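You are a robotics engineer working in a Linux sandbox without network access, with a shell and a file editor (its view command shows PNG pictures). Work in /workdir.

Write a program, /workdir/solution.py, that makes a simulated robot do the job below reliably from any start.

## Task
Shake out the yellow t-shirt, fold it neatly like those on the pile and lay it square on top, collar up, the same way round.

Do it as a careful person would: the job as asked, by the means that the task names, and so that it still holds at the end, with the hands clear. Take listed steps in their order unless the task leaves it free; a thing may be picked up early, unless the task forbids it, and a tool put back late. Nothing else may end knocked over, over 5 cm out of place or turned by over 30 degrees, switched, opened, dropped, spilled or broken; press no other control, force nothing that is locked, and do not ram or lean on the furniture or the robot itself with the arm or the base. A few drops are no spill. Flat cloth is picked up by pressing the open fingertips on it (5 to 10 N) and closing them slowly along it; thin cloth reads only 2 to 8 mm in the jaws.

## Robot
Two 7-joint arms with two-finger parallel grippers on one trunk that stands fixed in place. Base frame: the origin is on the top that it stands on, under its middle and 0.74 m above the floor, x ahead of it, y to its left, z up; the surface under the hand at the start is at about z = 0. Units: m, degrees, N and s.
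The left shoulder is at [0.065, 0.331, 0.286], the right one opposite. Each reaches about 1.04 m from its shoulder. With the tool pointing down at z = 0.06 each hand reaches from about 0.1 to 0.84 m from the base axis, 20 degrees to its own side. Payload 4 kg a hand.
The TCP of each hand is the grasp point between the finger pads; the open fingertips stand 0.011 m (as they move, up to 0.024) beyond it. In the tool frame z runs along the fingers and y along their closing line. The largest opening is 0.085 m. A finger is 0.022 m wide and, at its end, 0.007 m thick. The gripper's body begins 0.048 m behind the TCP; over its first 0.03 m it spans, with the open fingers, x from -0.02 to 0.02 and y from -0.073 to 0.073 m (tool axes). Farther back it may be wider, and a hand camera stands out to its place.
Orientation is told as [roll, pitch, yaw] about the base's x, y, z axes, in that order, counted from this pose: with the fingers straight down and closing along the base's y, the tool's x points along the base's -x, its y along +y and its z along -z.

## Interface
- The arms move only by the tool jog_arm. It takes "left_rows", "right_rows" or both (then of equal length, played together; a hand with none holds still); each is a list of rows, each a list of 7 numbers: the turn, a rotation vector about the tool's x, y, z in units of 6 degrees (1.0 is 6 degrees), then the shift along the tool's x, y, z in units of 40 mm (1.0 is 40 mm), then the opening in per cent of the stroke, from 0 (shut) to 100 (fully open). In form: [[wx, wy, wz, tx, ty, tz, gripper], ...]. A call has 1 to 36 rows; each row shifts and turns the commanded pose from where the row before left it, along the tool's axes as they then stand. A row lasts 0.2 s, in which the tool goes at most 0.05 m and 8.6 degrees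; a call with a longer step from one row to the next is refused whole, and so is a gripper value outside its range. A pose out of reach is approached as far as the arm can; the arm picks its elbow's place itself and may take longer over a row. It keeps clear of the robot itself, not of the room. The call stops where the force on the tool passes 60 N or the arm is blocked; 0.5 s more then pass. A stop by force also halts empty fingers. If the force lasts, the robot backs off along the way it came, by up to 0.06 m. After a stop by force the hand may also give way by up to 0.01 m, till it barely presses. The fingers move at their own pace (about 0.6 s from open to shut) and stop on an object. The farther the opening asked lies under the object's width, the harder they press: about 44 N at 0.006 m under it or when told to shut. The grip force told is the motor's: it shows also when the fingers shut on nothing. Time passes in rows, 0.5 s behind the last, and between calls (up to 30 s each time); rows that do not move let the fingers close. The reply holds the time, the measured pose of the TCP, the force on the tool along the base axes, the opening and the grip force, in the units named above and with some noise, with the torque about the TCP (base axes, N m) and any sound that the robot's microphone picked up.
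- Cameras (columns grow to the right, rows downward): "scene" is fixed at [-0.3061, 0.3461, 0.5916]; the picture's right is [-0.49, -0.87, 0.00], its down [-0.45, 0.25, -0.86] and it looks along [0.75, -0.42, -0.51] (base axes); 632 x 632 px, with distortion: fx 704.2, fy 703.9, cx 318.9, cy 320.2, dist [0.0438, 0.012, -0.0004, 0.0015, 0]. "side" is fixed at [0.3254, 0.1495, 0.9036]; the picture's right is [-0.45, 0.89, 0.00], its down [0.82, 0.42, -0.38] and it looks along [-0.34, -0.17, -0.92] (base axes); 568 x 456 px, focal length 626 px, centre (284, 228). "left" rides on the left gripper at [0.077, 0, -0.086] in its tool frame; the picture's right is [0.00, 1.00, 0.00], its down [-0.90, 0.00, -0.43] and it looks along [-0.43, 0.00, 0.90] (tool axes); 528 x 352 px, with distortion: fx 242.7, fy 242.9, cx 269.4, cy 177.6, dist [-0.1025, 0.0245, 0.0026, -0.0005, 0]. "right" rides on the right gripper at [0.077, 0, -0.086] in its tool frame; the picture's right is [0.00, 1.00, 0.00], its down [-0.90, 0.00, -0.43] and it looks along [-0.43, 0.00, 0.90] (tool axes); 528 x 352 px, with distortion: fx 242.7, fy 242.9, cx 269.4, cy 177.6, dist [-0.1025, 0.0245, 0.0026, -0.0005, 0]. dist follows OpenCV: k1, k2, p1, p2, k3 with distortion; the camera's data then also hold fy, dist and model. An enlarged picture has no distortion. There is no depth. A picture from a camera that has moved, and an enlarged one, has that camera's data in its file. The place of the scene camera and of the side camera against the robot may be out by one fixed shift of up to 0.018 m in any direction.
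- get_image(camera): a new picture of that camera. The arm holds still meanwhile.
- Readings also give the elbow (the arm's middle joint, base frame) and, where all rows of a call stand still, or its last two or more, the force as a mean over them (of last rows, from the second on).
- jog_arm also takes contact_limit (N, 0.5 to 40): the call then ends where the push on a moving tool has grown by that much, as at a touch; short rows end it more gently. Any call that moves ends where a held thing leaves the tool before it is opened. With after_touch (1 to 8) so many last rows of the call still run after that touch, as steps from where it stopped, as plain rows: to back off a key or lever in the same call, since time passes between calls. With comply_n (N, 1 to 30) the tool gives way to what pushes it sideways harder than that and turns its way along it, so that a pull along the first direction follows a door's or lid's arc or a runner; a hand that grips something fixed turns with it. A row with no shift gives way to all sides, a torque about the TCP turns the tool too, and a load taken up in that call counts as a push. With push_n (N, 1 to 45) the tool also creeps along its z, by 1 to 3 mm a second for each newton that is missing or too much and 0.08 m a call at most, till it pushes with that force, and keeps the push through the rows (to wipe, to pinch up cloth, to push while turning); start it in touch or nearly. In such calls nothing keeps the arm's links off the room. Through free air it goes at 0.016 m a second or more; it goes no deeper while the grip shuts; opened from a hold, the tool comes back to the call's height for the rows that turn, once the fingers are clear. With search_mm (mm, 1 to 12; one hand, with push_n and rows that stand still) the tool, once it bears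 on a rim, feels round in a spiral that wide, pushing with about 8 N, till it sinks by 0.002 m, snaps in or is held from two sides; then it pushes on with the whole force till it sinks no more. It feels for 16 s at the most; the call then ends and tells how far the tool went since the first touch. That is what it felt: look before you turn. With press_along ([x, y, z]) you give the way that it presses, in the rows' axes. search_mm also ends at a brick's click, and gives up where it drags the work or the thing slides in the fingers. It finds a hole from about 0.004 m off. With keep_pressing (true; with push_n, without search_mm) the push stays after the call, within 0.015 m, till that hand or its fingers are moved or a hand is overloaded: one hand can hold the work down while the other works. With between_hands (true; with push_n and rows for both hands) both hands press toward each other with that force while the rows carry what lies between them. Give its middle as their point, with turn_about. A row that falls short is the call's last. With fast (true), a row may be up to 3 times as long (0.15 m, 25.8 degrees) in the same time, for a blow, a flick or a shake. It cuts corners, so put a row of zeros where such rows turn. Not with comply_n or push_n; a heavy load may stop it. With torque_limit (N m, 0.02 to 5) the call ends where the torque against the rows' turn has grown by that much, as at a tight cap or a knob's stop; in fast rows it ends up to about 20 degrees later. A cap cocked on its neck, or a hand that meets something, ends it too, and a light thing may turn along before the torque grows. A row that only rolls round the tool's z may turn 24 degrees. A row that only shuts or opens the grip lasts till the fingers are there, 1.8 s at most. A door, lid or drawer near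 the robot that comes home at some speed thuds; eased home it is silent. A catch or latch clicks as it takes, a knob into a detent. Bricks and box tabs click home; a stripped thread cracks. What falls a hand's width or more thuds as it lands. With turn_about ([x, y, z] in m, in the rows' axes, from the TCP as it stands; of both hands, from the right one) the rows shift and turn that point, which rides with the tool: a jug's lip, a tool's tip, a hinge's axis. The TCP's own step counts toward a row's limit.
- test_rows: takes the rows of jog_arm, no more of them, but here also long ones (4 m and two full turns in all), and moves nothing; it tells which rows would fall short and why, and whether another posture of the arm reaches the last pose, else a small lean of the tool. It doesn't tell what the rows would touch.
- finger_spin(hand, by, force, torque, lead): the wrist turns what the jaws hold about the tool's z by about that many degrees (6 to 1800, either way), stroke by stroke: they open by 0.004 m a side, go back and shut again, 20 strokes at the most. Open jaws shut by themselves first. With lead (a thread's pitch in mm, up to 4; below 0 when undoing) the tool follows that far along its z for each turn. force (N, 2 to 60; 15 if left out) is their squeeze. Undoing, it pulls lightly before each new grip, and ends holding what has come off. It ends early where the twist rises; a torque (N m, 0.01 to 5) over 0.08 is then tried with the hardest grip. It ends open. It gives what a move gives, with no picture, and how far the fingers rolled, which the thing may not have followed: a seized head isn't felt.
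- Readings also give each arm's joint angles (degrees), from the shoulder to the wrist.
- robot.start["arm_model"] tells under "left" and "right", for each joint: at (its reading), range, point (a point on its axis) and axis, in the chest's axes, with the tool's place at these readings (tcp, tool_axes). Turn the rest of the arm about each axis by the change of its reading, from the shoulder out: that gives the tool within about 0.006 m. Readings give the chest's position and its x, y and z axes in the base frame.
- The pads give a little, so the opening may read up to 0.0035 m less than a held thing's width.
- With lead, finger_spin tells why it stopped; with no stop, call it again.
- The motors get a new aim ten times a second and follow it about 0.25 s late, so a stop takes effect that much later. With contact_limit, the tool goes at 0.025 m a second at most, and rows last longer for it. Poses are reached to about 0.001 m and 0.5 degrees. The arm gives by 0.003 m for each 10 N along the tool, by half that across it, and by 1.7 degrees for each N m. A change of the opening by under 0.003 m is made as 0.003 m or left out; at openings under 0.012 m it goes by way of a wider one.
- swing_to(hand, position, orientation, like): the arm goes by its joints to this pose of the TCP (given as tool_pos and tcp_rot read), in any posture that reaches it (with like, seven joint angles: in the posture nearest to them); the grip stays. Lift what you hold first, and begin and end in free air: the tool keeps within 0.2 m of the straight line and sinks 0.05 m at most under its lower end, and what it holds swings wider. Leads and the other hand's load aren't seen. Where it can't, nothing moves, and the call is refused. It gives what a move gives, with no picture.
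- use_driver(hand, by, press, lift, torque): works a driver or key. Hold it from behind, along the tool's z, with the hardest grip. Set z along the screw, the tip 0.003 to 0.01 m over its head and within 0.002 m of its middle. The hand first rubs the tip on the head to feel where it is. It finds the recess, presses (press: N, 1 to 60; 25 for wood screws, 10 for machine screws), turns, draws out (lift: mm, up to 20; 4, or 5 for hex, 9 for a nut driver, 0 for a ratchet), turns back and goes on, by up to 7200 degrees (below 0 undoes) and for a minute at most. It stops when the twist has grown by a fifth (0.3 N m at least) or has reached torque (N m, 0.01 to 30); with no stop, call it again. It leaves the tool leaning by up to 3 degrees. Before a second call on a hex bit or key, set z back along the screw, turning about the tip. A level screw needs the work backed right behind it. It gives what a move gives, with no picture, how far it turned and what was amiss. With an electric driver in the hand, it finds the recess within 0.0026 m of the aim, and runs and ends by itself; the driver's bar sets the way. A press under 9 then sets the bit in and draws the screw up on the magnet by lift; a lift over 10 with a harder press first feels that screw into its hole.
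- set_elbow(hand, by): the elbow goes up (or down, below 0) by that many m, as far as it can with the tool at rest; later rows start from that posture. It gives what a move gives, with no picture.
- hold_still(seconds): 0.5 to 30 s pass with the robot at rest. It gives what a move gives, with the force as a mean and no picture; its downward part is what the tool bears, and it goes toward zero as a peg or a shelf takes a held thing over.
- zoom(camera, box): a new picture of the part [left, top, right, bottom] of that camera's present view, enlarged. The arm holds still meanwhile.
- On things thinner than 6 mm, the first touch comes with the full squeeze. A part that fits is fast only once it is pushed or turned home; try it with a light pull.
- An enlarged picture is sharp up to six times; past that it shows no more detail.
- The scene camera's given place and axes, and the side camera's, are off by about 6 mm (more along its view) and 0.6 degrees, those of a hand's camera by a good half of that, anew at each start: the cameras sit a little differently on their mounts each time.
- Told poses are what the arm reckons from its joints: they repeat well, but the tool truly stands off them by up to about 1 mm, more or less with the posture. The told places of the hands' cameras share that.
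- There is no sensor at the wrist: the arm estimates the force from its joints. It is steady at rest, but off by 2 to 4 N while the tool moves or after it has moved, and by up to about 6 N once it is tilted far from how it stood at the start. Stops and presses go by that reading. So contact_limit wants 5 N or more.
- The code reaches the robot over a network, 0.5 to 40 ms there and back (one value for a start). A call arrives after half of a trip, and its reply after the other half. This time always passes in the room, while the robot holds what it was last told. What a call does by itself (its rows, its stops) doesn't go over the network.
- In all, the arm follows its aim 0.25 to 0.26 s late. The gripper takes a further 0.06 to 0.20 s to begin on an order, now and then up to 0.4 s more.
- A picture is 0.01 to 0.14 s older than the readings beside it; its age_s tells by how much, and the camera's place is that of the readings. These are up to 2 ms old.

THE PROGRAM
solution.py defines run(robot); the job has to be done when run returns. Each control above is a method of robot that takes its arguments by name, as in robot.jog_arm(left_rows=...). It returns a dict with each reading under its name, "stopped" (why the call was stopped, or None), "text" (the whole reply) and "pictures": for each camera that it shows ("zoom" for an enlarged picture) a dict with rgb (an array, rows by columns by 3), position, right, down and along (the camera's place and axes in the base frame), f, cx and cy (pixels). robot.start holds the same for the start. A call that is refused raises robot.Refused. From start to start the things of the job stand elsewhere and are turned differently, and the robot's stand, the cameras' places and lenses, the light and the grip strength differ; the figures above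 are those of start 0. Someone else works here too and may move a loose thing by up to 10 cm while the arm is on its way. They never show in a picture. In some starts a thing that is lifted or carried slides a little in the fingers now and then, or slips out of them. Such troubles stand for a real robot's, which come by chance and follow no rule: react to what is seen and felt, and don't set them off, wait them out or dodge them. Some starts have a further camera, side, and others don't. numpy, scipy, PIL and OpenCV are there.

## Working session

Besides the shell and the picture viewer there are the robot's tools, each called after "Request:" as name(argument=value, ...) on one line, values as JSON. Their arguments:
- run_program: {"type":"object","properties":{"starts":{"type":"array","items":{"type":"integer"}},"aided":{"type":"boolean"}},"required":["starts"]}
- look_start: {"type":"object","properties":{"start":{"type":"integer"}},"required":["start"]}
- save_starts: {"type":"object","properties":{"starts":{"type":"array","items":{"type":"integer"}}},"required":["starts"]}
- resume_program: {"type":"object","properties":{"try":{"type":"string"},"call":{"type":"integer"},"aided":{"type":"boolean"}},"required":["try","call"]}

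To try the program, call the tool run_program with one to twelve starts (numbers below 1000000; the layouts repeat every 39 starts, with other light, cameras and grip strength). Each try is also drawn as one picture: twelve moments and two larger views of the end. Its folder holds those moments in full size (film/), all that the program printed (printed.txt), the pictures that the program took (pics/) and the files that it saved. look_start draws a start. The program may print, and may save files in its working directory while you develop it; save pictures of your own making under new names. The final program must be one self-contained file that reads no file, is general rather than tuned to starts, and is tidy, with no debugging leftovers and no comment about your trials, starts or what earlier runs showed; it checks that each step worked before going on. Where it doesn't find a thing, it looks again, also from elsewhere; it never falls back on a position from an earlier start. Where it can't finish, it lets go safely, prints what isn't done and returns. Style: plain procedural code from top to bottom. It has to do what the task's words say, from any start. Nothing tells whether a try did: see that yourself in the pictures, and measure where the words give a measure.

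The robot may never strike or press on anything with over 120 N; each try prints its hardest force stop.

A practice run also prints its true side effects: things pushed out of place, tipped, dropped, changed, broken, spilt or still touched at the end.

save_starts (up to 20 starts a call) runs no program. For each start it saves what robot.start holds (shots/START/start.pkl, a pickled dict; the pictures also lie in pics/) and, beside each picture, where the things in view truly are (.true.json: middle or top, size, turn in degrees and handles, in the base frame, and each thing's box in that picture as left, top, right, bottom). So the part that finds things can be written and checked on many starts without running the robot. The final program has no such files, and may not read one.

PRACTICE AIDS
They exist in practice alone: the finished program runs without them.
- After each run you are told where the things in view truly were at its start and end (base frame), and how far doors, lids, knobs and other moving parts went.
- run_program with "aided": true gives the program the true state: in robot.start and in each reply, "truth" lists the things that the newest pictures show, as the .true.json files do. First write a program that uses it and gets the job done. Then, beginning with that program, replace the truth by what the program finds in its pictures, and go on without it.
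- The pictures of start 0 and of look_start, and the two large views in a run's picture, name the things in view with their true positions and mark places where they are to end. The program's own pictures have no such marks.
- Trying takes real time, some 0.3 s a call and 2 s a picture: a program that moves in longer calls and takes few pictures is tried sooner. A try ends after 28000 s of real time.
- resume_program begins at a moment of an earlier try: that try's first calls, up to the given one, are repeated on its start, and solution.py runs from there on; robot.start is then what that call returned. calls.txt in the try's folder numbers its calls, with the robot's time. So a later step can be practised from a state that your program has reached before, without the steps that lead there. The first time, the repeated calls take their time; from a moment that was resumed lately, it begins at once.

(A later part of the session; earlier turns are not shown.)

```bash
cd /workdir; cat src/70_fold.py
```

```text
# ---------------------------------------------------------------- folding

SHOULDERS, HEM_GOAL, TAKE_UP = 0.459, 0.43, 0.006  # from the hem: the shoulders, and where it comes to lie; cloth lost in a fold
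TAPER = 0.008  # the lower half is folded this much narrower at each side, so that it hides under the chest
PARCEL_SLOPE, ALL_LAYERS = 10.0, 0.005

# Ways to carry the folded shirt: the turn that makes its held end the near one, the grips across that end,
# and how far inside it the fingers are when they take it and when they leave it.
BY_CLOSED_END = {"turn": 0, "grips": (0.08, -0.08), "bite": 0.05, "inset": 0.033}
BY_COLLAR = {"turn": 180, "grips": (0.0,), "bite": 0.062, "inset": 0.063}


def leaning_apart(paths):
    """Tilt two hands that work close together so that their wrists stand farther apart than their fingers."""
    apart = paths[0][..., :2] - paths[-1][..., :2]
    for path, sign in zip(paths, (-1, 1)):
        path[..., 3:5] += sign * 7 * direction(apart) * (length(apart) < 0.22)[..., None]
    return paths


def folding(frames, starts, ends, layers, shares=np.linspace(0, 1, 9)):
    """For each grip a path over an arc from its start to its end, both given in the frames."""
    paths = []
    for start, end in zip(starts, ends):
        places = placed(frames, start + (1 - np.cos(np.pi * shares))[:, None] / 2 * (end - start))
        heights = 0.4 * length(end - start) * np.sin(np.pi * shares) + layers * shares
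        paths.append(poses(places, heights, frames[:, 2:] + bearing(end - start), 0.0, EDGE_SLOPE * (1 - shares)))
    return leaning_apart(paths)


def side_fold(points, side, bite=BITE):
    """Starts and ends of the grips that turn one side in, inside the hem's corner and the sleeve's end."""
    starts = np.array(points) - [0, side * bite]
    hinges = state["pile"]["size"][1] / 2 + TAKE_UP - np.array([TAPER, 0])
    return starts, np.c_[starts[:, 0], 2 * side * hinges - starts[:, 1]]


def hem_fold(hem, right, left, bite=BITE):
    """Starts and ends of the grips that bring the hem up to the shoulders."""
    starts = np.array([[hem + bite, left - 0.025], [hem + bite, right + 0.025]])
    return starts, starts * [-1, 1] + [hem + HEM_GOAL, 0]


def carrying(frames, parcel, hold):
    """Ways to lift a parcel of this length, whose near end lies at the frames, and to lay it on the pile the other way up.

    It hangs beyond the pile and is drawn back over the edge, which keeps its free end stretched out.
    """
    pile, arc, hang = state["pile"], np.radians([70, 50, 30, 0]), parcel - hold["bite"]
    top, edge, radius, goal = pile["height"] + RIM, pile["size"][0] / 2 + RIM, hang - 0.015, pile["frame"] + [0, 0, hold["turn"]]
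    ahead = np.r_[edge + 0.05, edge + 0.04, edge - radius * np.cos(arc), hold["inset"] - parcel / 2]
    heights = np.r_[0, 0.08, hang, top + np.r_[[hang + 0.06] * 4, radius, np.maximum(radius * np.sin(arc), 0.03), 0.02]]
    lift, lay = placed(frames, np.add([[0, 0], [0.02, 0], [0.7 * hang, 0]], [hold["bite"], 0])), placed(goal, np.c_[ahead, 0 * ahead])
    share, aloft = np.r_[0, 0, 0, 0.25, 0.5, 0.75, np.ones(7)], np.r_[0, 0.5, np.ones(11)]
    between = lift[:, -1:] + share[3:6, None] * (lay[0] - lift[:, -1:])
    middles, ways = np.concatenate([lift, between, np.broadcast_to(lay, (len(frames), 7, 2))], 1), []
    for more in (0, 360, -360):
        jaws = frames[:, 2:] + share * (wrapped(goal[2] - frames[:, 2:] - 180) + more)
        across = (1 + 0.04 * aloft[:, None]) * unit(jaws + 90)
        ways.append(leaning_apart([poses(middles + grip * across, heights, jaws, 0.0, PARCEL_SLOPE * (1 - aloft)) for grip in hold["grips"]]))
    return ways


def flat_cost(frames, footprint, carried):
    """Cost of laying the shirt down by its hem in each of the frames, of folding it there and of taking it off."""
    half = state["pile"]["size"][1] / 2
    folds = [side_fold([[0.022, side * HALF_WIDTH], [SLEEVE_END[0], side * 0.22]], side, 0.015) for side in (1, -1)]
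    jobs = [folding(frames, *fold, 0.014, np.array([0.0, 1.0])) for fold in folds + [hem_fold(0.0, -half, half, 0.015)]]
    jobs.append([poses(placed(frames, [[-SWEEP, side], [LENGTH + DRAG, side]]), np.array([0.012, LENGTH + 0.02]), frames[:, 2:])
                 for side in (0.15, -0.15)])
    carries = carrying(joined(placed(frames, [[HEM_GOAL / 2, 0]])[:, 0], frames[:, 2]), SHOULDERS / 2, BY_CLOSED_END)
    carry = np.min([job_cost(paths) for paths in carries], 0) if carried else job_cost([path[:, :1] for path in carries[0]])
    carry = np.minimum(carry, ROOM_LIMIT + grip_cost(frames, [[SHOULDERS - BY_COLLAR["bite"], 0]]))
    sleeves = cramped(placed(frames, lattice(SLEEVE_END[:1], [-0.32, -0.27, 0.27, 0.32]))).sum(-1)
    return burden(np.transpose([4 * cramped(placed(frames, footprint)).max(-1), *map(job_cost, jobs), carry])) + 3 * sleeves


def best_each_way(frames, cost, count):
    """For each twelfth of a turn, so many of the cheapest frames that look that way."""
    frames = frames[np.argsort(cost)]
    return np.vstack([frames[frames[:, 2] % 360 // 30 == way][:count] for way in range(12)])


def flat_places():
    """Frames in which the flat shirt has room and both hands can fold it and carry it off, and what each costs."""
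    footprint = np.vstack([lattice(np.linspace(-0.01, LENGTH - 0.03, 10), np.linspace(-HALF_WIDTH, HALF_WIDTH, 12)),
                           lattice([0.28], [-0.2, 0.2]), lattice(SLEEVE_END[:1], [-0.22, 0.22]), lattice([LENGTH], [-0.05, 0.05])])
    frames = free_frames(footprint, 2000, 2500)[0]
    for nudge in (0.02, 0.012, 0.007, 0.004):
        frames = best_each_way(frames, flat_cost(frames, footprint, False), 5)
        frames = np.vstack([frames] + [frames + state["dice"].normal(0, nudge, frames.shape) * [1, 1, 300] for _ in range(8)])
    frames = best_each_way(frames, flat_cost(frames, footprint, False), 8)
    return frames, 2 * flat_cost(frames, footprint, True)


def fold_over(view, frame, folds, layers):
    """Make the best of some folds, each given by the starts and ends of its grips; the later ones are the worse."""
    paths = np.concatenate([folding(frame[None], *fold, layers) for fold in folds], 1)
    number, paths = easiest(share_out(list(paths)), 0.3 * np.arange(len(folds)))
    onward = direction(np.subtract(*placed(frame, [folds[number][1][0], folds[number][0][0]])))
    pinch(paths, 52, TWO_LAYERS, -onward, view)
    move({hand: path[1:] for hand, path in paths.items()}, pace=0.035)
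    check_hold(HANDS)
    release(HANDS, SWEEP * onward)


def fold_side(view, frame, side):
    """Turn one side in; a sleeve whose end is hard to get at is taken farther in."""
    outline, bite = local(frame, view["outline"]), BITE + 0.006 * (state["misses"] % 3)
    hem, sleeve = (max(outline[np.abs(outline[:, 0] - at) < within], key=lambda point: side * point[1])
                   for at, within in ((0.03, 0.015), (SLEEVE_END[0], 0.08)))
    sleeves = [sleeve] + [[0.35, side * min(side * sleeve[1], reach)] for reach in (0.23, 0.2)]
    fold_over(view, frame, [side_fold([[0.022, hem[1]], sleeve], side, bite) for sleeve in sleeves], 0.014)


def fold_hem(view, frame):
    outline = local(frame, view["outline"])
    lower = outline[outline[:, 0] < 0.06]
    hem = np.median(lower[np.abs(lower[:, 1]) < 0.09, 0])
    fold_over(view, frame, [hem_fold(hem, lower[:, 1].min(), lower[:, 1].max(), BITE + 0.006 * (state["misses"] % 3))], 0.022)


def carry_plan(view, frame, hold):
    """The paths that take the parcel onto the pile; a single hand goes round its own foot."""
    frame = frame + [0, 0, hold["turn"]]
    (near, right), (far, left) = sides_of(view, frame)
    ways = carrying(np.r_[placed(frame, [[near, (left + right) / 2]])[0], frame[2]][None], far - near, hold)
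    if len(hold["grips"]) == 2:
        paths = easiest(sum(map(share_out, ways), []))[1]
    else:
        paths = easiest([{hand: np.array([np.vstack([path[:3], arc[1:], path[7:]]) for arc in arcs(hand, path[2], path[6], path[3, 2])])}
                         for ((path,),) in ways for hand in HANDS], 0.3 * PULLS)[1]
    try:
        return easiest([{hand: evenly_rolled(hand, path)[None] for hand, path in paths.items()}])[1]
    except NoRoom:
        return paths


def evenly_rolled(hand, path):
    """The path with the sideways lean of its end all along, so that the fingers don't twist the cloth that they hold."""
    path, across = np.array(path), unit(path[:, 5])
    roll = np.sum(lean_of(hand, path) * across, -1)
    path[:, 3:5] = lean_of(hand, path) + (roll[-3:].mean() - roll)[:, None] * across
    return path


def stroke(lines, above, openings, jaws):
    """Draw the fingertips along the best of some lines in the pile's frame, this far above its top; the later are the worse."""
    pile = state["pile"]
    shares, heights = np.r_[0, np.linspace(0, 1, 5), 1], pile["height"] + RIM + above + np.r_[0.1, np.zeros(5), 0.08]
    paths = np.array([poses(placed(pile["frame"], start + shares[:, None] * np.subtract(end, start)), heights, pile["frame"][2] + turn,
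                            np.interp(shares, [0, 1], openings)) for start, end in lines for turn in jaws])
    (hand, path), = easiest(share_out([paths]), 0.3 * np.repeat(np.arange(len(lines)), len(jaws)))[1].items()
    path[:, 2] += 0.00015 * length(lean_of(hand, path))
    go_to({hand: path}, 0.2)
    move(*[{hand: pose} for pose in path], pace=0.025)


def smooth_out():
    """Brush back the corners that fell onto the chest while the parcel hung from one hand, and spread its closed end."""
    for side in (1, -1):
        stroke([([-0.04, -0.02 * side], [reach, 0.9 * reach * side]) for reach in (0.11, 0.09, 0.07)], 0.035, (0, 0), (0, 45, 90, 135))
    stroke([([at, 0], [at, 0]) for at in (-0.075, -0.055)], 0.012, (0, 80), (90,))


def stack(view, frame):
    """Carry the parcel onto the pile: by its closed end, or by its collar where only one hand gets there."""
    find_pile([])
    try:
        hold, paths = BY_CLOSED_END, carry_plan(view, frame, BY_CLOSED_END)
    except NoRoom:
        hold, paths = BY_COLLAR, carry_plan(view, frame, BY_COLLAR)
    pinch(paths, 85, ALL_LAYERS, -unit(frame[2] + hold["turn"]), view)
    move({hand: path[1:3] for hand, path in paths.items()}, {hand: path[3:-6] for hand, path in paths.items()}, pace=0.035)
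    check_hold(paths)
    state["expected"] = ROOM[length(ROOM - state["pile"]["frame"][:2]) < 0.17]
    move({hand: path[-6:] for hand, path in paths.items()}, pace=0.025)
    release(paths, -0.002 * unit(state["pile"]["frame"][2] + hold["turn"]))
    if hold is BY_COLLAR:
        smooth_out()


def fold_and_stack(view, frame):
    """Fold both sides and then the lower half onto the shirt's back, checking each fold, and stack the parcel."""
    half = (state["pile"]["size"][1] - TAPER) / 2
    shapes = [FLAT, [[0, -1], [1, half]], [[0, -half], [1, half]], [[HEM_GOAL / 2, -half], [1, half]]]
    made = 0
    for _ in range(10):
        try:
            if made == 3:
                return stack(view, frame)
            if made == 2:
                fold_hem(view, frame)
            else:
                fold_side(view, frame, 1 - 2 * made)
        except Trouble as trouble:
            print("trying again:", trouble)
            let_go()
        view = look_at_shirt(state["expected"], 0.008 + 0.002 * made)
        fits = [fit_shape(view, frame, shape) for shape in shapes[made:made + 2]]
        best = np.argmin([misfit for _, misfit in fits])
        (frame, misfit), made = fits[best], made + best
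        if misfit > (0.032 if made == 3 else 0.025):
            break
    raise Trouble("the shirt could not be folded and stacked")


def check_stack():
    """Make sure that the shirt lies square on the pile, with its chest up and its collar at the right end."""
    pile = state["pile"]
    view = look_at_shirt(state["expected"], pile["height"] + 0.015)
    sides, outline, mark = sides_of(view, pile["frame"]), local(pile["frame"], view["outline"]), chest_print(view)
    if max(np.abs(sides - [[-0.5], [0.5]] * pile["size"]).max(), np.abs(sides[1] - sides[0] - pile["size"]).max()) > 0.022:
        raise Trouble("the shirt does not lie square on the pile")
    if np.max([sides[0] - outline.min(0), outline.max(0) - sides[1]]) > 0.018:
        raise Trouble("a part of the shirt sticks out")
    if mark is None or length(local(pile["frame"], mark) - [-0.06, 0]) > 0.04:
        raise Trouble("the collar does not show in the middle on top")


# ---------------------------------------------------------------- the job

def get_bearings():
    """Learn where the table, the pile and the shirt are, and where there is room for folding."""
    pictures = survey()
    map_table(pictures)
    find_pile(pictures)
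    feel_pile()
    find_pile([])
    state["expected"] = ROOM[morph(shirt_patch(pictures, ROOM, 0.03, 3)[3], cv2.MORPH_DILATE, 7)]
    state["flat places"] = flat_places()


def run(robot):
    state.update(robot=robot, reply=robot.start, model=robot.start["arm_model"], opening=dict.fromkeys(HANDS, 100.0),
                 dice=np.random.default_rng(0), misses=0)
    for _ in range(6):
        state["holds"] = []
        try:
            if "flat places" not in state:
                get_bearings()
            fold_and_stack(*spread_out())
            check_stack()
            print("The yellow shirt lies folded on the pile.")
            return
        except Trouble as trouble:
            print("not done:", trouble)
            let_go()
        if state["reply"]["t"] > TIME_LIMIT:
            break
    print("The job is not done: the yellow shirt does not lie neatly folded on the pile.")
```

```bash
cd /workdir; cat src/30_see.py src/40_room.py
```

```text
# ---------------------------------------------------------------- pictures and top views

def project(picture, points):
    """Column, row and depth of base frame points in a picture."""
    offset = points - np.asarray(picture["position"])
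    depth = offset @ np.asarray(picture["along"])
    x = offset @ np.asarray(picture["right"]) / np.maximum(depth, 1e-3)
    y = offset @ np.asarray(picture["down"]) / np.maximum(depth, 1e-3)
    k1, k2, p1, p2, k3 = picture.get("dist", np.zeros(5))
    r2 = np.minimum(x * x + y * y, 3.0)
    gain = 1 + r2 * (k1 + r2 * (k2 + r2 * k3))
    column = picture["cx"] + picture["f"] * (x * gain + 2 * p1 * x * y + p2 * (r2 + 2 * x * x))
    row = picture["cy"] + picture.get("fy", picture["f"]) * (y * gain + p1 * (r2 + 2 * y * y) + 2 * p2 * x * y)
    return np.where(depth > 0.02, column, -1e4), np.where(depth > 0.02, row, -1e4), depth


def arm_points(hand):
    """Foot, shoulder, elbow, wrist, flange and TCP of an arm as it stands."""
    model = state["model"][hand]
    turn, shift, points = np.eye(3), np.array(state["reply"]["chest position"]), []
    for point, axis, at, angle in zip(model["point"], model["axis"], model["at"], state["reply"][hand + "_joint angles"]):
        points.append(turn @ point + shift)
        joint = Rotation.from_rotvec(direction(np.array(axis)) * (angle - at), degrees=True).as_matrix()
        shift, turn = shift + turn @ (point - joint @ point), turn @ joint
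    return np.array([points[0] * [1, 1, 0], points[1], points[3], points[5], points[6], turn @ model["tcp"] + shift])


def with_open_view(picture, hand):
    """A hand camera's picture with, for each pixel, how far it lies from what the robot itself hides."""
    clear = np.ones(picture["rgb"].shape[:2], np.uint8)
    fingers = np.array([[2, 2], [2, 0.2], [0.62, 0.2], [0.5, 0.11], [0.27, 0.11], [0.3, 0.52]])
    fingers = np.vstack([fingers, fingers[::-1] * [-1, 1]])
    cv2.fillPoly(clear, [np.int32(fingers * picture["f"] + [picture["cx"], picture["cy"]])], 0)
    links = list(POST)
    for arm in HANDS:
        points = arm_points(arm)
        links += list(zip(points, points[1:], (0.055, 0.06) if arm == hand else (0.055, 0.06, 0.055, 0.085, 0.095)))
    for start, end, radius in links:
        for column, row, depth in zip(*project(picture, np.linspace(start, end, 24))):
            slant = np.hypot(column - picture["cx"], row - picture["cy"]) / picture["f"]
            if depth > 0.06 and slant < 1.6:
                cv2.circle(clear, (int(column), int(row)), int(picture["f"] * radius / depth * np.hypot(1, slant)), 0, -1)
    return dict(picture, open=cv2.distanceTransform(np.pad(clear, 1), cv2.DIST_L2, 3)[1:-1, 1:-1])


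def snap(hand):
    return with_open_view(state["robot"].get_image(camera=hand)["pictures"][hand], hand)


def grid(frame, half, cell):
    """Table places of a square top view whose columns run ahead and whose rows run to the left in a frame."""
    steps = (np.arange(round(2 * half / cell)) + 0.5) * cell - half
    return placed(np.asarray(frame, float), lattice(steps, steps)[:, ::-1]).reshape(len(steps), len(steps), 2)


def sight(picture, places, height):
    """Column and row of the places in a picture, and how well it shows them: 1 from straight above, 0 not at all."""
    points = joined(places, height)
    column, row, _ = (part.astype(np.float32) for part in project(picture, points))
    steep = (picture["position"][2] - height) / length(points - picture["position"])
    return column, row, np.minimum(cv2.remap(picture["open"], column, row, cv2.INTER_NEAREST) / 8, 1) * steep ** 2


def top_view(pictures, places, height):
    """Colours of the places at this height, each from the picture that shows it best, and how well that is."""
    colours, best = np.zeros(places.shape[:2] + (3,), np.uint8), np.zeros(places.shape[:2])
    for picture in pictures:
        column, row, worth = sight(picture, places, height)
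        colours[worth > best] = cv2.remap(picture["rgb"], column, row, cv2.INTER_LINEAR)[worth > best]
        best = np.maximum(best, worth)
    return colours, best


def viewpoint(places, had, height):
    """The hand and the pose that add most to how well the places have been seen."""
    plans = []
    for hand in HANDS:
        views = lattice(np.arange(-165, 166, 7.5), np.arange(0.2, 0.7, 0.06), [height], np.arange(-140, 141, 35))
        views = polar_poses(hand, *views.T, 100.0)
        axes = tool_axes(hand, views)
        rays = joined(places, 0.0) - (views[:, :3] + axes @ [0.077, 0, -0.097])[:, None]
        right, down, along = np.einsum("npi,nij,kj->knp", rays, axes, [[0, 1, 0], [-0.9, 0, -0.43], [-0.43, 0, 0.9]])
        shown = (np.abs(right) < 0.95 * along) & (down > -0.66 * along) & (down < 0.06 * along)
        gain = over(shown * direction(rays)[..., 2] ** 2 - had).mean(-1)
        away = length(views[:, :3] - where(hand)[:3]) + np.abs(views[:, 5] - where(hand)[5]) / 300
        worth = gain * (1 - 0.1 * away) - 5 * strain(hand, views)
        plans.append((worth.max(), hand, views[worth.argmax()]))
    return max(plans, key=lambda plan: plan[0])[1:]


def cover(places, pictures=(), enough=0.6, height=0.46):
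    """Add pictures from above until they show all these places well, or no better ones can be had."""
    pictures, places = list(pictures), places[::len(places) // 150 + 1]
    had = top_view(pictures, places[None], 0.0)[1][0]
    for _ in range(4):
        missing = np.sum(had < enough)
        if missing <= 0.01 * len(places):
            break
        hand, view = viewpoint(places, np.where(had < enough, had, 0.3 + 0.7 * had), height)
        go_to({hand: view[None]})
        pictures.append(snap(hand))
        before, had = had, top_view(pictures, places[None], 0.0)[1][0]
        if np.sum((had - before)[before < enough]) < 0.03 * missing:
            break
    return pictures


def tints(colours):
    """Shares of red, green and blue in each cell's light."""
    smooth = cv2.GaussianBlur(colours.astype(np.float32), (3, 3), 0) + 1.0
    return np.moveaxis(smooth / smooth.sum(-1, keepdims=True), -1, 0)


def is_yellow(colours, bluest=0.17):
    red, green, blue = tints(colours)
    return (blue < bluest) & (green > 0.55 * red) & (green < 1.15 * red) & (colours.max(-1) > 20)


def is_red(colours):
    red, green, blue = tints(colours)
    return (red > 0.43) & (green < 0.68 * red) & (blue > 0.55 * green) & (colours.max(-1) > 15)


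def morph(mask, operation, size):
    return cv2.morphologyEx(mask.astype(np.uint8), operation, cv2.getStructuringElement(cv2.MORPH_ELLIPSE, (size, size))) > 0


def outline_of(mask):
    """Columns and rows round the largest patch of a mask, anticlockwise as seen from above."""
    outlines = cv2.findContours(mask.astype(np.uint8), cv2.RETR_EXTERNAL, cv2.CHAIN_APPROX_NONE)[0]
    return max(outlines, key=cv2.contourArea)[::-1, 0] if outlines else np.zeros((1, 2), np.int32)


def filled(outline, shape):
    return cv2.fillPoly(np.zeros(shape, np.uint8), [np.int32(outline)], 1) > 0


def depth_inside(mask, cell):
    """Distance to a mask's outline: above zero inside it, below zero outside."""
    mask = mask.astype(np.uint8)
    return (cv2.distanceTransform(mask, cv2.DIST_L2, 5) - cv2.distanceTransform(1 - mask, cv2.DIST_L2, 5)) * cell


def box_round(places, near):
    """Frame and size of the least rectangle round places, with its bearing as near as can be to the one given."""
    turn = near + (cv2.minAreaRect(np.float32(places))[2] - near + 45) % 90 - 45
    inside = local(np.array([0, 0, turn]), places)
    return np.r_[placed(np.array([0, 0, turn]), [(inside.min(0) + inside.max(0)) / 2])[0], turn], np.ptp(inside, axis=0)


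# ---------------------------------------------------------------- the table and the pile

ROOM_HALF, ROOM_CELL, CELL = 1.3, 0.01, 0.002
ROOM = grid([0, 0, 0], ROOM_HALF, ROOM_CELL)
RIM = 0.005  # the outline of a folded shirt lies this far under its top


def read_map(name, places):
    cells = np.clip(((places + ROOM_HALF) / ROOM_CELL).astype(int), 0, len(ROOM) - 1)
    return state[name][cells[..., 1], cells[..., 0]]


def beyond_box(frame, size, places):
    """How far places lie outside a rectangle; below zero inside it."""
    return (np.abs(local(frame, places)) - size / 2).max(-1)


def survey():
    """Pictures all round, from just ahead of the trunk."""
    pictures = [with_open_view(state["reply"]["pictures"][hand], hand) for hand in HANDS]
    for hand in HANDS:
        way = np.sign(twist_of(hand, where(hand)) + 0.01)
        for twist in (120 * way, 0, -120 * way):
            swing(hand, polar_poses(hand, -40 * SIDE[hand], 0.277, 0.43, twist, 100.0))
            pictures.append(snap(hand))
    return pictures


def map_table(pictures):
    """Note how far each place lies from the table's edges, and from those of them that may have a wall."""
    blue_votes, pale_votes, looks = np.zeros((3,) + ROOM.shape[:2])
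    for picture in pictures:
        colours, worth = top_view([picture], ROOM, 0.0)
        red, green, blue = tints(colours)
        seen = (worth > 0) & (colours.max(-1) > 15)
        blue_votes += seen & (blue > red) & (blue > green - 0.02)
        pale_votes += seen & (red > green) & (green > blue) & (red < 0.44)
        looks += seen
    column, row = outline_of(morph(blue_votes > 0.4 * looks, cv2.MORPH_OPEN, 5)).T
    frame, size = box_round(ROOM[row, column], 0.0)
    if size.prod() < 0.4:
        raise Trouble("the table was not found")
    state["edge"], state["wall"] = -beyond_box(frame, size, ROOM), np.ones(looks.shape)
    for axis, sign in product((0, 1), (1, -1)):
        beyond = sign * local(frame, ROOM)[..., axis] - size[axis] / 2
        strip = (beyond > 0.05) & (beyond < 0.3) & (np.abs(local(frame, ROOM)[..., 1 - axis]) < size[1 - axis] / 2)
        if looks[strip].sum() < 20 or pale_votes[strip].sum() > 0.35 * looks[strip].sum():
            state["wall"] = np.minimum(state["wall"], -beyond)
    state["unseen"] = (looks == 0) & (state["edge"] > -0.15)
    state["free"] = np.min([state["edge"]] + [length(ROOM - foot) - 0.05 for foot in FOOT.values()]
                           + [gap_to_line(ROOM, np.array([0.0, 0.0]), np.array([-0.1, 0.0])) - 0.05], 0)


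def pile_top(pictures, places, height):
    colours, worth = top_view(pictures, places, height)
    return is_red(colours) & (worth > 0) & (read_map("edge", places) > 0.02), worth > 0


def spot_pile(pictures):
    """Rough middle of what shows of the pile, or None."""
    top = np.any([pile_top([picture], ROOM, 0.05)[0] for picture in pictures], 0)
    top = filled(outline_of(morph(top, cv2.MORPH_OPEN, 3)), top.shape)
    return ROOM[top].mean(0) if top.sum() * ROOM_CELL ** 2 > 0.002 else None


def height_from_two(pictures, places, find):
    """The height at which a patch looks most alike in the two pictures that show it from the farthest apart."""
    showing = [picture for picture in pictures if find([picture], places, 0.05)[0].mean() > 0.06]
    pairs = list(product(showing, showing))
    pair = max(pairs, key=lambda two: length(np.subtract(two[0]["position"], two[1]["position"])[:2]), default=None)
    if pair is None or length(np.subtract(pair[0]["position"], pair[1]["position"])[:2]) < 0.1:
        return None
    heights, unlike = np.arange(0.01, 0.2, 0.003), []
    for height in heights:
        (one, one_seen), (two, two_seen) = (find([picture], places, height) for picture in pair)
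        both = one_seen & two_seen
        unlike.append(((one ^ two) & both).sum() / (((one | two) & both).sum() + 1))
    return heights[np.argmin(unlike)]


def creases(colours, is_cloth, near, far):
    """How much darker each cell of the cloth, blurred over near cells, is than the cloth over far cells around it."""
    light, cloth = np.log(colours.sum(-1) + 9.0), morph(is_cloth(colours), cv2.MORPH_ERODE, 7) * 1.0
    near, far = (cv2.GaussianBlur(light * cloth, (0, 0), blur) / (cv2.GaussianBlur(cloth, (0, 0), blur) + 1e-6) for blur in (near, far))
    return (far - near) * cloth


def collar_mark(pictures, frame, reach, height, is_cloth):
    """How dark a neckline runs inside the end of a folded shirt that lies this far ahead in the frame."""
    dark = np.clip(creases(top_view(pictures, grid(frame, 0.16, CELL), height)[0], is_cloth, 1.5, 3), -0.04, 0.04)
    middles = lattice(reach + np.arange(-0.03, 0.012, CELL), np.arange(-0.014, 0.015, CELL))
    necklines = (middles[:, None] - 0.05 * unit(np.linspace(-60, 60, 40)) + 0.16) / CELL
    return map_coordinates(dark, [necklines[..., 1], necklines[..., 0]], order=1).mean(-1).max()


def measure_pile(pictures, middle):
    """Frame (ahead is the collar), size and height of the pile's top, or None if the pictures leave doubt."""
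    places = grid([*middle, 0], 0.25, 2 * CELL)
    height = state["pile"]["height"] if "pile" in state else height_from_two(pictures, places, pile_top)
    if height is None:
        return None
    places = grid([*middle, 0], 0.25, CELL)
    top, seen = pile_top(pictures, places, height)
    outline = outline_of(morph(top, cv2.MORPH_OPEN, 7))
    frame, size = box_round(places[outline[:, 1], outline[:, 0]], 0.0)
    if size.min() < 0.15 or size.max() > 0.32 or seen[beyond_box(frame, size, places) < 0.01].mean() < 0.98:
        return None
    ends = [np.r_[frame[:2], wrapped(frame[2] + 90 * size.argmax() + turn)] for turn in (0, 180)]
    marks = [collar_mark(pictures, end, size.max() / 2, height, is_red) for end in ends]
    if "pile" in state:
        marks = [unit(end[2]) @ unit(state["pile"]["frame"][2]) for end in ends]
    if np.ptp(size) < 0.008 or max(marks) < 1.3 * min(marks):
        return None
    return {"frame": ends[np.argmax(marks)], "size": np.sort(size)[::-1], "height": height}


def find_pile(earlier):
    """Look at the pile from close by, searching for it as long as it doesn't show."""
    pictures, middle = [], state["pile"]["frame"][:2] if "pile" in state else spot_pile(earlier)
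    for attempt in range(5):
        if middle is None:
            pictures = cover(ROOM[state["unseen"] | (state["edge"] > 0) & ("pile" in state)], pictures, 0.2)
        else:
            places = ROOM[length(ROOM - middle) < 0.17]
            pictures = cover(places, [], 0.7, 0.42 - 0.04 * attempt) + pictures[-2:]
        if "pile" not in state:
            earlier = earlier + pictures
            map_table(earlier)
        middle = spot_pile(pictures)
        pile = None if middle is None else measure_pile(earlier + pictures, middle)
        if pile:
            state["pile"] = pile
            return
    raise Trouble("the pile and its collar were not made out")


def feel_pile():
    """Touch the top of the pile to learn its height."""
    pile = state["pile"]
    above = poses(pile["frame"][:2], pile["height"] + 0.035, np.arange(0.0, 180.0, 15.0)[:, None])
    (hand, (pose,)), = easiest(share_out([above]))[1].items()
    go_to({hand: changed(pose, height=pose[2] + 0.08)[None]})
    move({hand: pose})
    move({hand: changed(pose, height=0.015)}, contact_limit=6)
    if state["reply"]["stopped"]:
        pile["height"] = where(hand)[2] - RIM
    move({hand: changed(pose, height=pose[2] + 0.08)})


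def cramped(places):
    """How far these places fall short of the room that cloth needs on the table."""
    pile = state["pile"]
    return over(0.015 - np.minimum(read_map("free", places), beyond_box(pile["frame"], pile["size"] + 0.02, places)))


def clutter(places):
    """Cost of laying cloth on these places, summed over the last axis."""
    short = cramped(places)
    return (short + 5 * over(short - 0.015) + 20 * over(short - 0.03)).sum(-1)


def ground(place):
    """Height of what cloth lies on at a place."""
    pile = state.get("pile")
    return pile["height"] + RIM + 0.003 if pile and beyond_box(pile["frame"], pile["size"], place) < 0.02 else 0.0
```

```bash
cd /workdir; cat src/50_shirt.py src/60_handle.py
```

```text
# ---------------------------------------------------------------- seeing the shirt

LENGTH, HALF_WIDTH, ARMPIT, SLEEVE_END = 0.475, 0.17, 0.27, np.array([0.365, 0.265])  # a flat shirt, from its hem's middle
HALF_BODY = np.vstack([np.linspace([0, 0.02], [0, 0.14], 5), np.linspace([0.03, HALF_WIDTH], [0.39, HALF_WIDTH], 13),
                       np.linspace([0.43, 0.15], [0.466, 0.07], 5), [[0.465, 0.015]]])
BODY = np.vstack([HALF_BODY, HALF_BODY * [1, -1]])  # points round it, without the sleeves
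FLAT = [[0, -1], [1, 1]]  # the least and the most that it may reach ahead and to the left
FRINGE = 0.004  # an outline runs this far outside the cloth


def shirt_patch(pictures, places, height, gaps):
    colours, worth = top_view(pictures, places, height)
    mask = morph(is_yellow(colours), cv2.MORPH_DILATE, 5) & is_yellow(colours, 0.225) & (read_map("edge", places) > -0.01)
    mask = morph(mask, cv2.MORPH_CLOSE, gaps)
    outline = outline_of(morph(mask, cv2.MORPH_OPEN, 3))
    return colours, worth, outline, filled(outline, mask.shape)


def look_at_shirt(expected, height=0.004):
    """A top view of the whole shirt; it is looked for at the expected places first."""
    pictures = []
    for _ in range(5):
        pictures = cover(expected, pictures)
        _, worth, _, patch = shirt_patch(pictures, ROOM, height, 3)
        if patch.sum() * ROOM_CELL ** 2 < 0.004:
            expected = ROOM[(state["free"] > 0.03) & (worth < 0.6)]
        elif np.mean(worth[morph(patch, cv2.MORPH_DILATE, 5) & (state["free"] > 0.04)] < 0.3) > 0.003:
            expected = ROOM[morph(patch, cv2.MORPH_DILATE, 11) & (state["free"] > 0.03)]
        else:
            break
    if patch.sum() * ROOM_CELL ** 2 < 0.004:
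        raise Trouble("the yellow shirt was not found")
    places = grid([*ROOM[patch].mean(0), 0], 0.45, CELL)
    colours, _, outline, mask = shirt_patch(pictures, places, height, 7)
    state["expected"] = ROOM[morph(patch, cv2.MORPH_DILATE, 7)]
    return {"pictures": pictures, "places": places, "colours": colours, "mask": mask, "height": height,
            "outline": places[outline[:, 1], outline[:, 0]], "depth": depth_inside(mask, CELL), "area": mask.sum() * CELL ** 2}


def depth_at(view, places):
    """How far inside the shirt's outline these places lie."""
    cells = (places - view["places"][0, 0]) / CELL
    return map_coordinates(view["depth"], [cells[..., 1], cells[..., 0]], order=1, mode="nearest")


def has_moved(view, hand):
    """Whether a new picture from this hand disagrees with the top view."""
    places = view["places"][::2, ::2]
    colours, worth = top_view([snap(hand)], places, view["height"])
    depth, yellow = depth_at(view, places), is_yellow(colours)
    red, _, blue = tints(colours)
    wrong = (worth > 0.5) & (yellow & (depth < -0.035) | (blue > red) & (depth > 0.02)) & (read_map("edge", places) > 0)
    return morph(wrong, cv2.MORPH_OPEN, 3).sum() * (2 * CELL) ** 2 > 0.0015


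def cloth_share(view, place):
    """How much of the table round a place the shirt covers: a quarter at a square corner, a half at an edge."""
    return view["mask"][length(view["places"] - place) < 0.05].mean()


def chest_print(view):
    """The middle of the print on the chest, or None if it is not in sight."""
    red, green, blue = tints(view["colours"])
    printed = (view["depth"] > 0.008) & (green > red) & (green > blue + 0.08)
    return view["places"][printed].mean(0) if printed.sum() * CELL ** 2 > 0.00015 else None


def far_ends(view):
    """The two points of the outline that lie farthest apart."""
    points = view["outline"][::2]
    return points[list(np.unravel_index(length(points[:, None] - points).argmax(), (len(points),) * 2))]


def tip_grip(view, tip):
    """Where to pinch a tip of the shirt, deeper after each miss, and the bearing of the jaws across it."""
    near = view["places"][view["mask"] & (length(view["places"] - tip) < 0.045)]
    inward = direction(near.mean(0) - tip)
    return tip + (0.022 + 0.012 * (state["misses"] % 4)) * inward, bearing(inward) + 90


def corners_of(view, sharpness):
    """The points at which the hull of the outline turns by at least this many degrees."""
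    outline, ways = view["outline"], unit(np.arange(0, 360, 5))
    hull, corners = outline[(outline @ ways.T).argmax(0)], []
    near = length(hull[:, None] - hull) < 0.03
    while 5 * near.sum(1).max() >= sharpness:
        group = near[near.sum(1).argmax()]
        corners.append(outline[(outline @ ways[group].sum(0)).argmax()])
        near = near & ~group & ~group[:, None]
    return corners


def edges(view, corners):
    """Each two of the corners, the left one first, with the frame between them that looks into the shirt."""
    for ends in map(np.array, permutations(corners, 2)):
        frame = np.r_[ends.mean(0), bearing(ends[1] - ends[0]) + 90]
        if local(frame, view["outline"])[:, 0].mean() > 0:
            yield ends, frame


def stitch_mark(view, frame, width):
    """How clearly a line of stitches runs just inside an edge."""
    places = placed(frame, lattice(np.arange(-20, 60) / 1000, np.linspace(-0.42, 0.42, 160) * width)).reshape(80, 160, 2)
    light = np.log(top_view(view["pictures"], places, view["height"])[0].sum(-1) + 9.0)
    light = cv2.GaussianBlur(light, (0, 0), sigmaX=6, sigmaY=1.2)
    ridge = np.minimum(light[:-12], light[12:]) - light[6:-6]
    return np.median((ridge * (np.abs(depth_at(view, places[6:-6]) - 0.019) < 0.009)).max(0))


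def find_hem(view):
    """Corners and frame of the straight, stitched edge that is as long as a hem, or None."""
    best, hem = 0.0, None
    for corners, frame in edges(view, corners_of(view, 30)):
        width, bow = length(corners[1] - corners[0]), np.abs(depth_at(view, np.linspace(*corners, 20))).max()
        mark = 0.3 * (view["area"] - 0.09) + np.clip(stitch_mark(view, frame, width), 0, 0.06) / 2
        mark -= abs(width - 2 * HALF_WIDTH + 0.005) + over(bow - 0.01)
        mark -= 0.4 * over(max(cloth_share(view, corner) for corner in corners) - 0.33)
        if mark > best:
            best, hem = mark, (corners, frame)
    return hem


def fresh_holds(view):
    """Pairs of sharp corners, far apart and with little cloth beyond them, other than those last held; the best first."""
    def worth(edge):
        corners, frame = edge
        return length(corners[1] - corners[0]) - 2 * over(-local(frame, view["outline"])[:, 0].min() - 0.125)

    fresh = [edge for edge in edges(view, corners_of(view, 55)) if local(state["laid"], edge[0])[:, 0].max() > 0.08]
    return [edge[0] for edge in sorted(fresh, key=worth, reverse=True) if worth(edge) > 0.3]


def sleeve_ends(view, hem):
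    """The points of the outline that lie farthest out to the right and to the left, away from the hem."""
    return view["outline"][(view["outline"] @ unit(hem[2] + np.array([-60, 60])).T).argmax(0)]


def sleeve_reach(view, frame):
    """How far the left and the right sleeve reach out from the shirt's middle."""
    outline = local(frame, view["outline"])
    return (outline[outline[:, 0] > ARMPIT - 0.05, 1:] * [1, -1]).max(0) - FRINGE


def sides_of(view, frame):
    """Where the near and right, and the far and left side of a folded shirt run in a frame."""
    outline = local(frame, view["outline"])
    share = (outline - (outline.min(0) + outline.max(0)) / 2) / np.ptp(outline, axis=0)
    facing = np.c_[-share, share].argmax(1)
    return np.reshape([np.median(outline[facing == side, side % 2]) for side in range(4)], (2, 2))


def fit_shape(view, frame, limits):
    """The frame near this one in which the body, folded back to the limits, best fits the outline; and the worst misfit."""
    shape = np.clip(BODY, *limits)
    sleeve = (shape[:, 0] > ARMPIT) & (np.abs(shape[:, 1]) == HALF_WIDTH)
    for step in (0.02, 0.006, 0.002, 0.0007):
        frames = frame + lattice(*[np.arange(-5, 6)] * 3) * [step, step, 200 * step]
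        depth = depth_at(view, placed(frames, shape)) - FRINGE
        misfit = np.where(sleeve, over(-depth), np.abs(depth))
        best = np.sum(misfit ** 2, -1).argmin()
        frame = frames[best]
    return frame, misfit[best].max()


# ---------------------------------------------------------------- taking and leaving cloth

BITE, SWEEP, DRAG = 0.03, 0.035, 0.08  # grip inside an edge; stroke on letting go; how far laid cloth is drawn taut
EDGE_SLOPE = 4.0  # at an edge the fingers point into the cloth, so that the outer one scrapes along the table
ONE_LAYER, TWO_LAYERS = 0.0008, 0.0019  # the least that the jaws read on them


def holds(hand, least=ONE_LAYER):
    return state["opening"][hand] == 0 and state["reply"][hand + "_grip_width"] > least


def check_hold(hands):
    if not all(holds(hand) for hand in hands):
        raise Trouble("the cloth is not in the fingers")


def pinch(paths, opening, least=ONE_LAYER, outward=(0.0, 0.0), view=None):
    """Pinch the cloth where the paths begin. With outward, the inner finger stays and the outer one sweeps in."""
    def stage(above, gap):
        half, stages = gap / 200 * STROKE, {}
        for hand, path in paths.items():
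            pose = changed(path[0], np.multiply(outward, half), opening=gap)
            dip = np.abs(unit(pose[5] + np.array([90, 0])) @ np.radians(lean_of(hand, pose))) @ [0.7 * half, 0.008]
            stages[hand] = changed(pose, height=pose[2] + above + dip)
        return stages

    go_to({hand: np.vstack([stage(0.12, opening)[hand], path]) for hand, path in paths.items()})
    if view is not None and has_moved(view, next(iter(paths))):
        raise Trouble("the shirt has been moved")
    closing = [stage(-0.001 + 0.0002 * (n % 2), gap) for n, gap in enumerate(np.linspace(opening, 0, 6)[1:])]
    move(stage(0.008, opening), stage(-0.001, opening), stage(-0.0012, opening), *closing, stage(-0.0005, 0))
    if not all(holds(hand, least) for hand in paths):
        state["misses"] += 1
        move(*[stage(0.002, gap) for gap in np.linspace(0, opening, 4)[1:]], stage(0.003, opening), stage(0.12, opening))
        raise Trouble("the fingers did not get hold of the cloth")
    state["misses"] = 0


def release(hands, onward, opening=50.0):
    """Open while going on a little, so that the inner finger strokes the held edge flat, and rise."""
    now = {hand: where(hand) for hand in hands}
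    move(*[{hand: changed(now[hand], share * np.array(onward), opening=gap) for hand in hands}
           for share, gap in ((0.05, opening / 2), (0.25, opening), (0.5, opening), (0.75, opening), (1, opening))],
         {hand: changed(now[hand], onward, now[hand][2] + 0.1, opening) for hand in hands})


def shake(hands, stroke):
    now = {hand: where(hand) for hand in hands}
    move(*[{hand: now[hand] + np.r_[np.multiply(stroke, way), 0, 0, 0, 0] for hand in hands} for way in (1, -1, 1, -1, 0, 0, 0)],
         pace=0.14, fast=True)
    check_hold(hands)


def open_up(hand):
    now = where(hand)
    move(*[{hand: changed(now, height=now[2] + 0.002 * n, opening=60)} for n in range(1, 5)],
         {hand: changed(now, height=max(now[2] + 0.01, 0.18), opening=60)})


def let_go():
    """Put down whatever is still held, in a line or else where it hangs, and take the hands up."""
    for attempt in range(4):
        aloft = [hand for hand in HANDS if holds(hand) and where(hand)[2] > 0.16][:1]
        try:
            for hand in HANDS:
                if hand not in aloft or attempt == 3:
                    open_up(hand)
            if aloft and attempt < 2:
                lay_in_line(aloft[0])
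            elif aloft and attempt == 2:
                move({aloft[0]: changed(where(aloft[0]), height=0.15)})
                open_up(aloft[0])
            return
        except Trouble as trouble:
            print("while letting go:", trouble)


# ---------------------------------------------------------------- spreading the shirt out

TIP_TURNS = np.array([0, -30, 30, -60, 60, 90])  # how the jaws may stand off square to a tip


def free_frames(footprint, most, least=200):
    """Frames in which a footprint has the most room on the table, and what each costs."""
    spots = ROOM[::2, ::2].reshape(-1, 2)
    spots = spots[(clutter(spots[:, None]) == 0) & (length(spots - [0.2, 0]) < 0.6)]
    frames = joined(spots[:, None].repeat(36, 1), np.arange(-180.0, 180.0, 10.0)).reshape(-1, 3)
    cost = clutter(placed(frames, footprint))
    good = np.flatnonzero(cost <= np.sort(cost)[:least][-1] + 0.02)
    good = state["dice"].permutation(good)[:most]
    return frames[good], cost[good]


def grip_cost(frames, points, turn=0.0):
    """Cost of pinching the cloth at one or two points of each frame, with the jaws turned this far from its bearing."""
    return job_cost([poses(placed(frames, [point]), 0.0, frames[:, 2:] + turn) for point in points])


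def lay_in_line(hand):
    """Hang the shirt from one hand, shake it and lay it down in a line, so that its lowest tip lies clear."""
    frames, cost = free_frames(lattice(np.arange(-0.04, 0.56, 0.07), [-0.08, 0, 0.08]), 900)
    ahead, heights = np.array([[0.55, 0.62], [0.64, 0.6], [0.58, 0.5], [0.45, 0.375], [0.32, 0.25], [0.16, 0.135], [0, 0.025], [-SWEEP, 0.025]]).T
    paths = poses(placed(frames, np.c_[ahead, 0 * ahead]), heights, frames[:, 2:])
    number, paths = easiest([{hand: paths}], 2 * cost + 5 * grip_cost(frames, [[0, 0], [0.55, 0]], 90))
    frame, path = frames[number], paths[hand]
    move({hand: changed(where(hand), height=max(where(hand)[2], 0.25))})
    go_to({hand: path}, 0.35)
    shake([hand], (0, 0, 0.05))
    state["holds"].append("tip")
    state["laid"], state["expected"] = frame, placed(frame, lattice(np.arange(-0.05, 0.56, 0.04), np.linspace(-0.1, 0.1, 5)))
    move({hand: path[1:-1]})
    release([hand], -SWEEP * unit(frame[2]))


def take_tip(view):
    """Pinch the end of the shirt that hung lowest when it was last held; tell with which hand."""
    outline = view["outline"]
    away = local(state["laid"], outline)[:, 0] if state["holds"] else length(outline - outline.mean(0))
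    numbers = np.arange(away.argmax() % 12, len(away), 12)
    grips = [tip_grip(view, tip) for tip in outline[numbers]]
    paths = np.array([poses(place, ground(place) + np.array([0, 0.15]), jaws + TIP_TURNS[:, None]) for place, jaws in grips])
    paths = easiest(share_out([paths.reshape(-1, 2, 7)]), (0.001 * np.abs(TIP_TURNS) - 8 * away[numbers, None]).ravel())[1]
    pinch(paths, 50)
    return next(iter(paths))


def across_of(vector):
    """Bearing from the right hand to the left one, counted so that the arms don't cross between two of them."""
    return (bearing(vector) + 90) % 360 - 90


def laying(frames, left, right, side, gap, hang, slope=0.0):
    """Paths that lift two grips, pass the place for shaking and lay the shirt down in each of the frames.

    The left hand ends on this side of the frames, the hands this far apart; the shirt hangs down this far.
    """
    middle, before, apart = (left[0] + right[0]) / 2, across_of(left[0] - right[0]), length(left[0] - right[0])
    ahead = np.array([hang / 2, hang + DRAG, hang + DRAG - 0.04, hang - 0.08, hang / 2, hang / 4, 0, -SWEEP])
    heights = np.array([0, 0.14, 0.34, hang + 0.1, hang + 0.04, hang - 0.04, hang - 0.08, hang / 2, hang / 4, 0.012, 0.012])
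    lay, share = placed(frames, np.c_[ahead + BITE, 0 * ahead]), np.r_[0, 0, 0.5, np.ones(8)]
    middles = np.concatenate([middle + share[:3, None] * (lay[:, :1] - middle), lay], 1)
    turn = share * (across_of(unit(frames[:, 2:] + 90 * side)) - before)
    halves = unit(before + turn) * np.r_[apart, [min(apart, gap) - 0.025] * 2, [gap] * 8][:, None] / 2
    return {hand: poses(middles + SIDE[hand] * halves, heights + np.r_[[ground(place)] * 2, np.zeros(9)], jaws + turn, 0.0, slope * (1 - share))
            for hand, (place, jaws) in zip(HANDS, (left, right))}


def spaced(paths, gap):
    """The paths of both hands, this far apart."""
    across = (paths["left"] - paths["right"])[:, :2]
    return {hand: changed(path, SIDE[hand] * (gap * direction(across) - across) / 2) for hand, path in paths.items()}


def stretch(most):
    """Draw the hands apart until the cloth is taut, or this far at most; tell how far apart they may then be."""
    across = (where("left") - where("right"))[:2]
    move({hand: changed(where(hand), SIDE[hand] * (most * direction(across) - across) / 2) for hand in HANDS}, contact_limit=5)
    check_hold(HANDS)
    return length((where("left") - where("right"))[:2]) - 0.012


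def shake_and_lay(paths, frame, hang):
    """Lift what the hands hold, stretch it, shake it out and lay it down in the frame."""
    slack, planned = length(paths["left"][2:4, :2] - paths["right"][2:4, :2])
    state["laid"], state["expected"] = frame, placed(frame, lattice(np.arange(-0.02, hang + 0.07, 0.04), np.linspace(-0.27, 0.27, 13)))
    move({hand: path[1:4] for hand, path in spaced(paths, slack).items()})
    paths = eased(spaced({hand: path[3:] for hand, path in paths.items()}, stretch(planned + 0.03)))
    move({hand: path[0] for hand, path in paths.items()})
    shake(HANDS, np.r_[0.04 * unit(frame[2]), 0.02])
    move({hand: path[1:-1] for hand, path in paths.items()})
    check_hold(HANDS)
    release(HANDS, -SWEEP * unit(frame[2]))


def turned_grips(grips):
    """The left and the right hand's grips on two tips, with the jaws turned as far as it takes to reach both."""
    turns = lattice(TIP_TURNS, TIP_TURNS)
    paths = {hand: poses(place, ground(place), jaws + turns[:, [n]]) for n, (hand, (place, jaws)) in enumerate(zip(HANDS, grips))}
    cost = np.min([cost[:, 0] for _, cost in turnings(paths)], 0) + 0.0002 * np.abs(turns).sum(-1)
    return [(place, jaws + turn) for (place, jaws), turn in zip(grips, turns[cost.argmin()])]


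def lay_by_tips(view, tips, faces=(1, -1), hang=0.38):
    """Shake the shirt out by two points of its outline, the left one first, and lay it where it can be taken again.

    Of the faces allowed, 1 keeps the same side up and -1 turns the shirt over.
    """
    grips = [tip_grip(view, tip) for tip in tips]
    gap = min(length(grips[0][0] - grips[1][0]) + 0.06, 0.55 if state["holds"][-1] == "tip" else 0.49)
    footprint = np.vstack([lattice([0, 0.1], np.linspace(-gap / 2, gap / 2, 7)), lattice([0.2, 0.3, hang], [-0.15, 0, 0.15])])
    frames, cost = free_frames(footprint, 600)
    if state["holds"][-1] == "tip":
        cost += sum(5 * grip_cost(frames, [[0, side * gap / 2], [0.3, -side * 0.1]], 90) for side in (1, -1))
    else:
        cost += 10 * grip_cost(frames, [[0.36, 0.16], [0.36, -0.16]])
    frames, cost = frames[np.argsort(cost)[:250]], np.sort(cost)[:250]
    holds = {order: turned_grips(grips[::order]) for order in (1, -1)}
    number, paths = easiest([laying(frames, *holds[order], order * face, gap, hang) for order in holds for face in faces], cost)
    pinch(paths, 50)
    state["holds"].append("tips")
    shake_and_lay(paths, frames[number], hang)


def lay_by_hem(view, corners, hem):
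    """Shake the shirt out by the corners of its hem and lay it, the same side up, where it can be folded."""
    deeper = 0.006 * (state["misses"] % 3)
    grips = [(placed(np.r_[corner, hem[2]], [[BITE + deeper, -side * (0.02 + deeper)]])[0], hem[2])
             for corner, side in zip(corners, (1, -1))]
    frames, cost = state["flat places"]
    number, paths = easiest([laying(frames, *grips[::order], order, 0.3, LENGTH - BITE, EDGE_SLOPE) for order in (1, -1)], cost)
    pinch(paths, 50, TWO_LAYERS, -unit(hem[2]), view)
    state["holds"].append("hem")
    shake_and_lay(paths, frames[number], LENGTH - BITE)


def ready_to_fold(view):
    """The shirt's frame if it was laid by its hem and lies flat on its front, else None."""
    if state["holds"][-1:] != ["hem"] or chest_print(view) is not None:
        return None
    frame, misfit = fit_shape(view, state["laid"], FLAT)
    flat = misfit < min(0.01 + 0.002 * state["holds"].count("hem"), 0.02)
    sleeves_out = sleeve_reach(view, frame).min() > HALF_WIDTH + 0.012
    return frame if flat and (sleeves_out or state["holds"].count("hem") > 2) else None


def choices(view):
    """The ways to take the shirt and lay it anew, each a function with its arguments, the most promising first."""
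    done, faces = state["holds"], (1,) if chest_print(view) is None else (-1,)
    if len(done) < 2 or "tip" not in done[-9:]:
        return
    if done[-1] == "tip":
        if length(np.subtract(*far_ends(view))) > 0.46 or done[-3:] == ["tip"] * 3:
            yield lay_by_tips, (far_ends(view),)
        return
    hem = find_hem(view) if view["area"] > 0.115 else None
    if hem is None:
        for tips in fresh_holds(view)[:2] if done[-4:] != ["tips"] * 4 else ():
            yield from ((lay_by_tips, (tips, faces)), (lay_by_tips, (tips,)))
        return
    if done[-1] != "hem" and faces == (1,):
        yield lay_by_hem, hem
    yield lay_by_tips, (sleeve_ends(view, hem[1]), faces)
    yield lay_by_tips, (hem[0], faces, LENGTH - BITE)
    yield lay_by_tips, (hem[0], (1, -1), LENGTH - BITE)


def lay_anew(view, skip):
    """Take the shirt by the best hold, but for the first few, that the arms have room for; shake it and lay it down."""
    for lay, arguments in list(choices(view))[skip:]:
        try:
            return lay(view, *arguments)
        except NoRoom:
            continue
    lay_in_line(take_tip(view))


def spread_out():
    """Hang and lay the shirt until it has been shaken and lies flat on its front; give its view and frame."""
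    failures = 0
    while state["reply"]["t"] < TIME_LIMIT and failures < 10:
        try:
            view = look_at_shirt(state["expected"])
            frame = ready_to_fold(view)
            if frame is not None:
                return view, frame
            lay_anew(view, failures // 2)
            failures = 0
        except Trouble as trouble:
            print("trying again:", trouble)
            failures += 1
            let_go()
    raise Trouble("the shirt could not be spread out")
```

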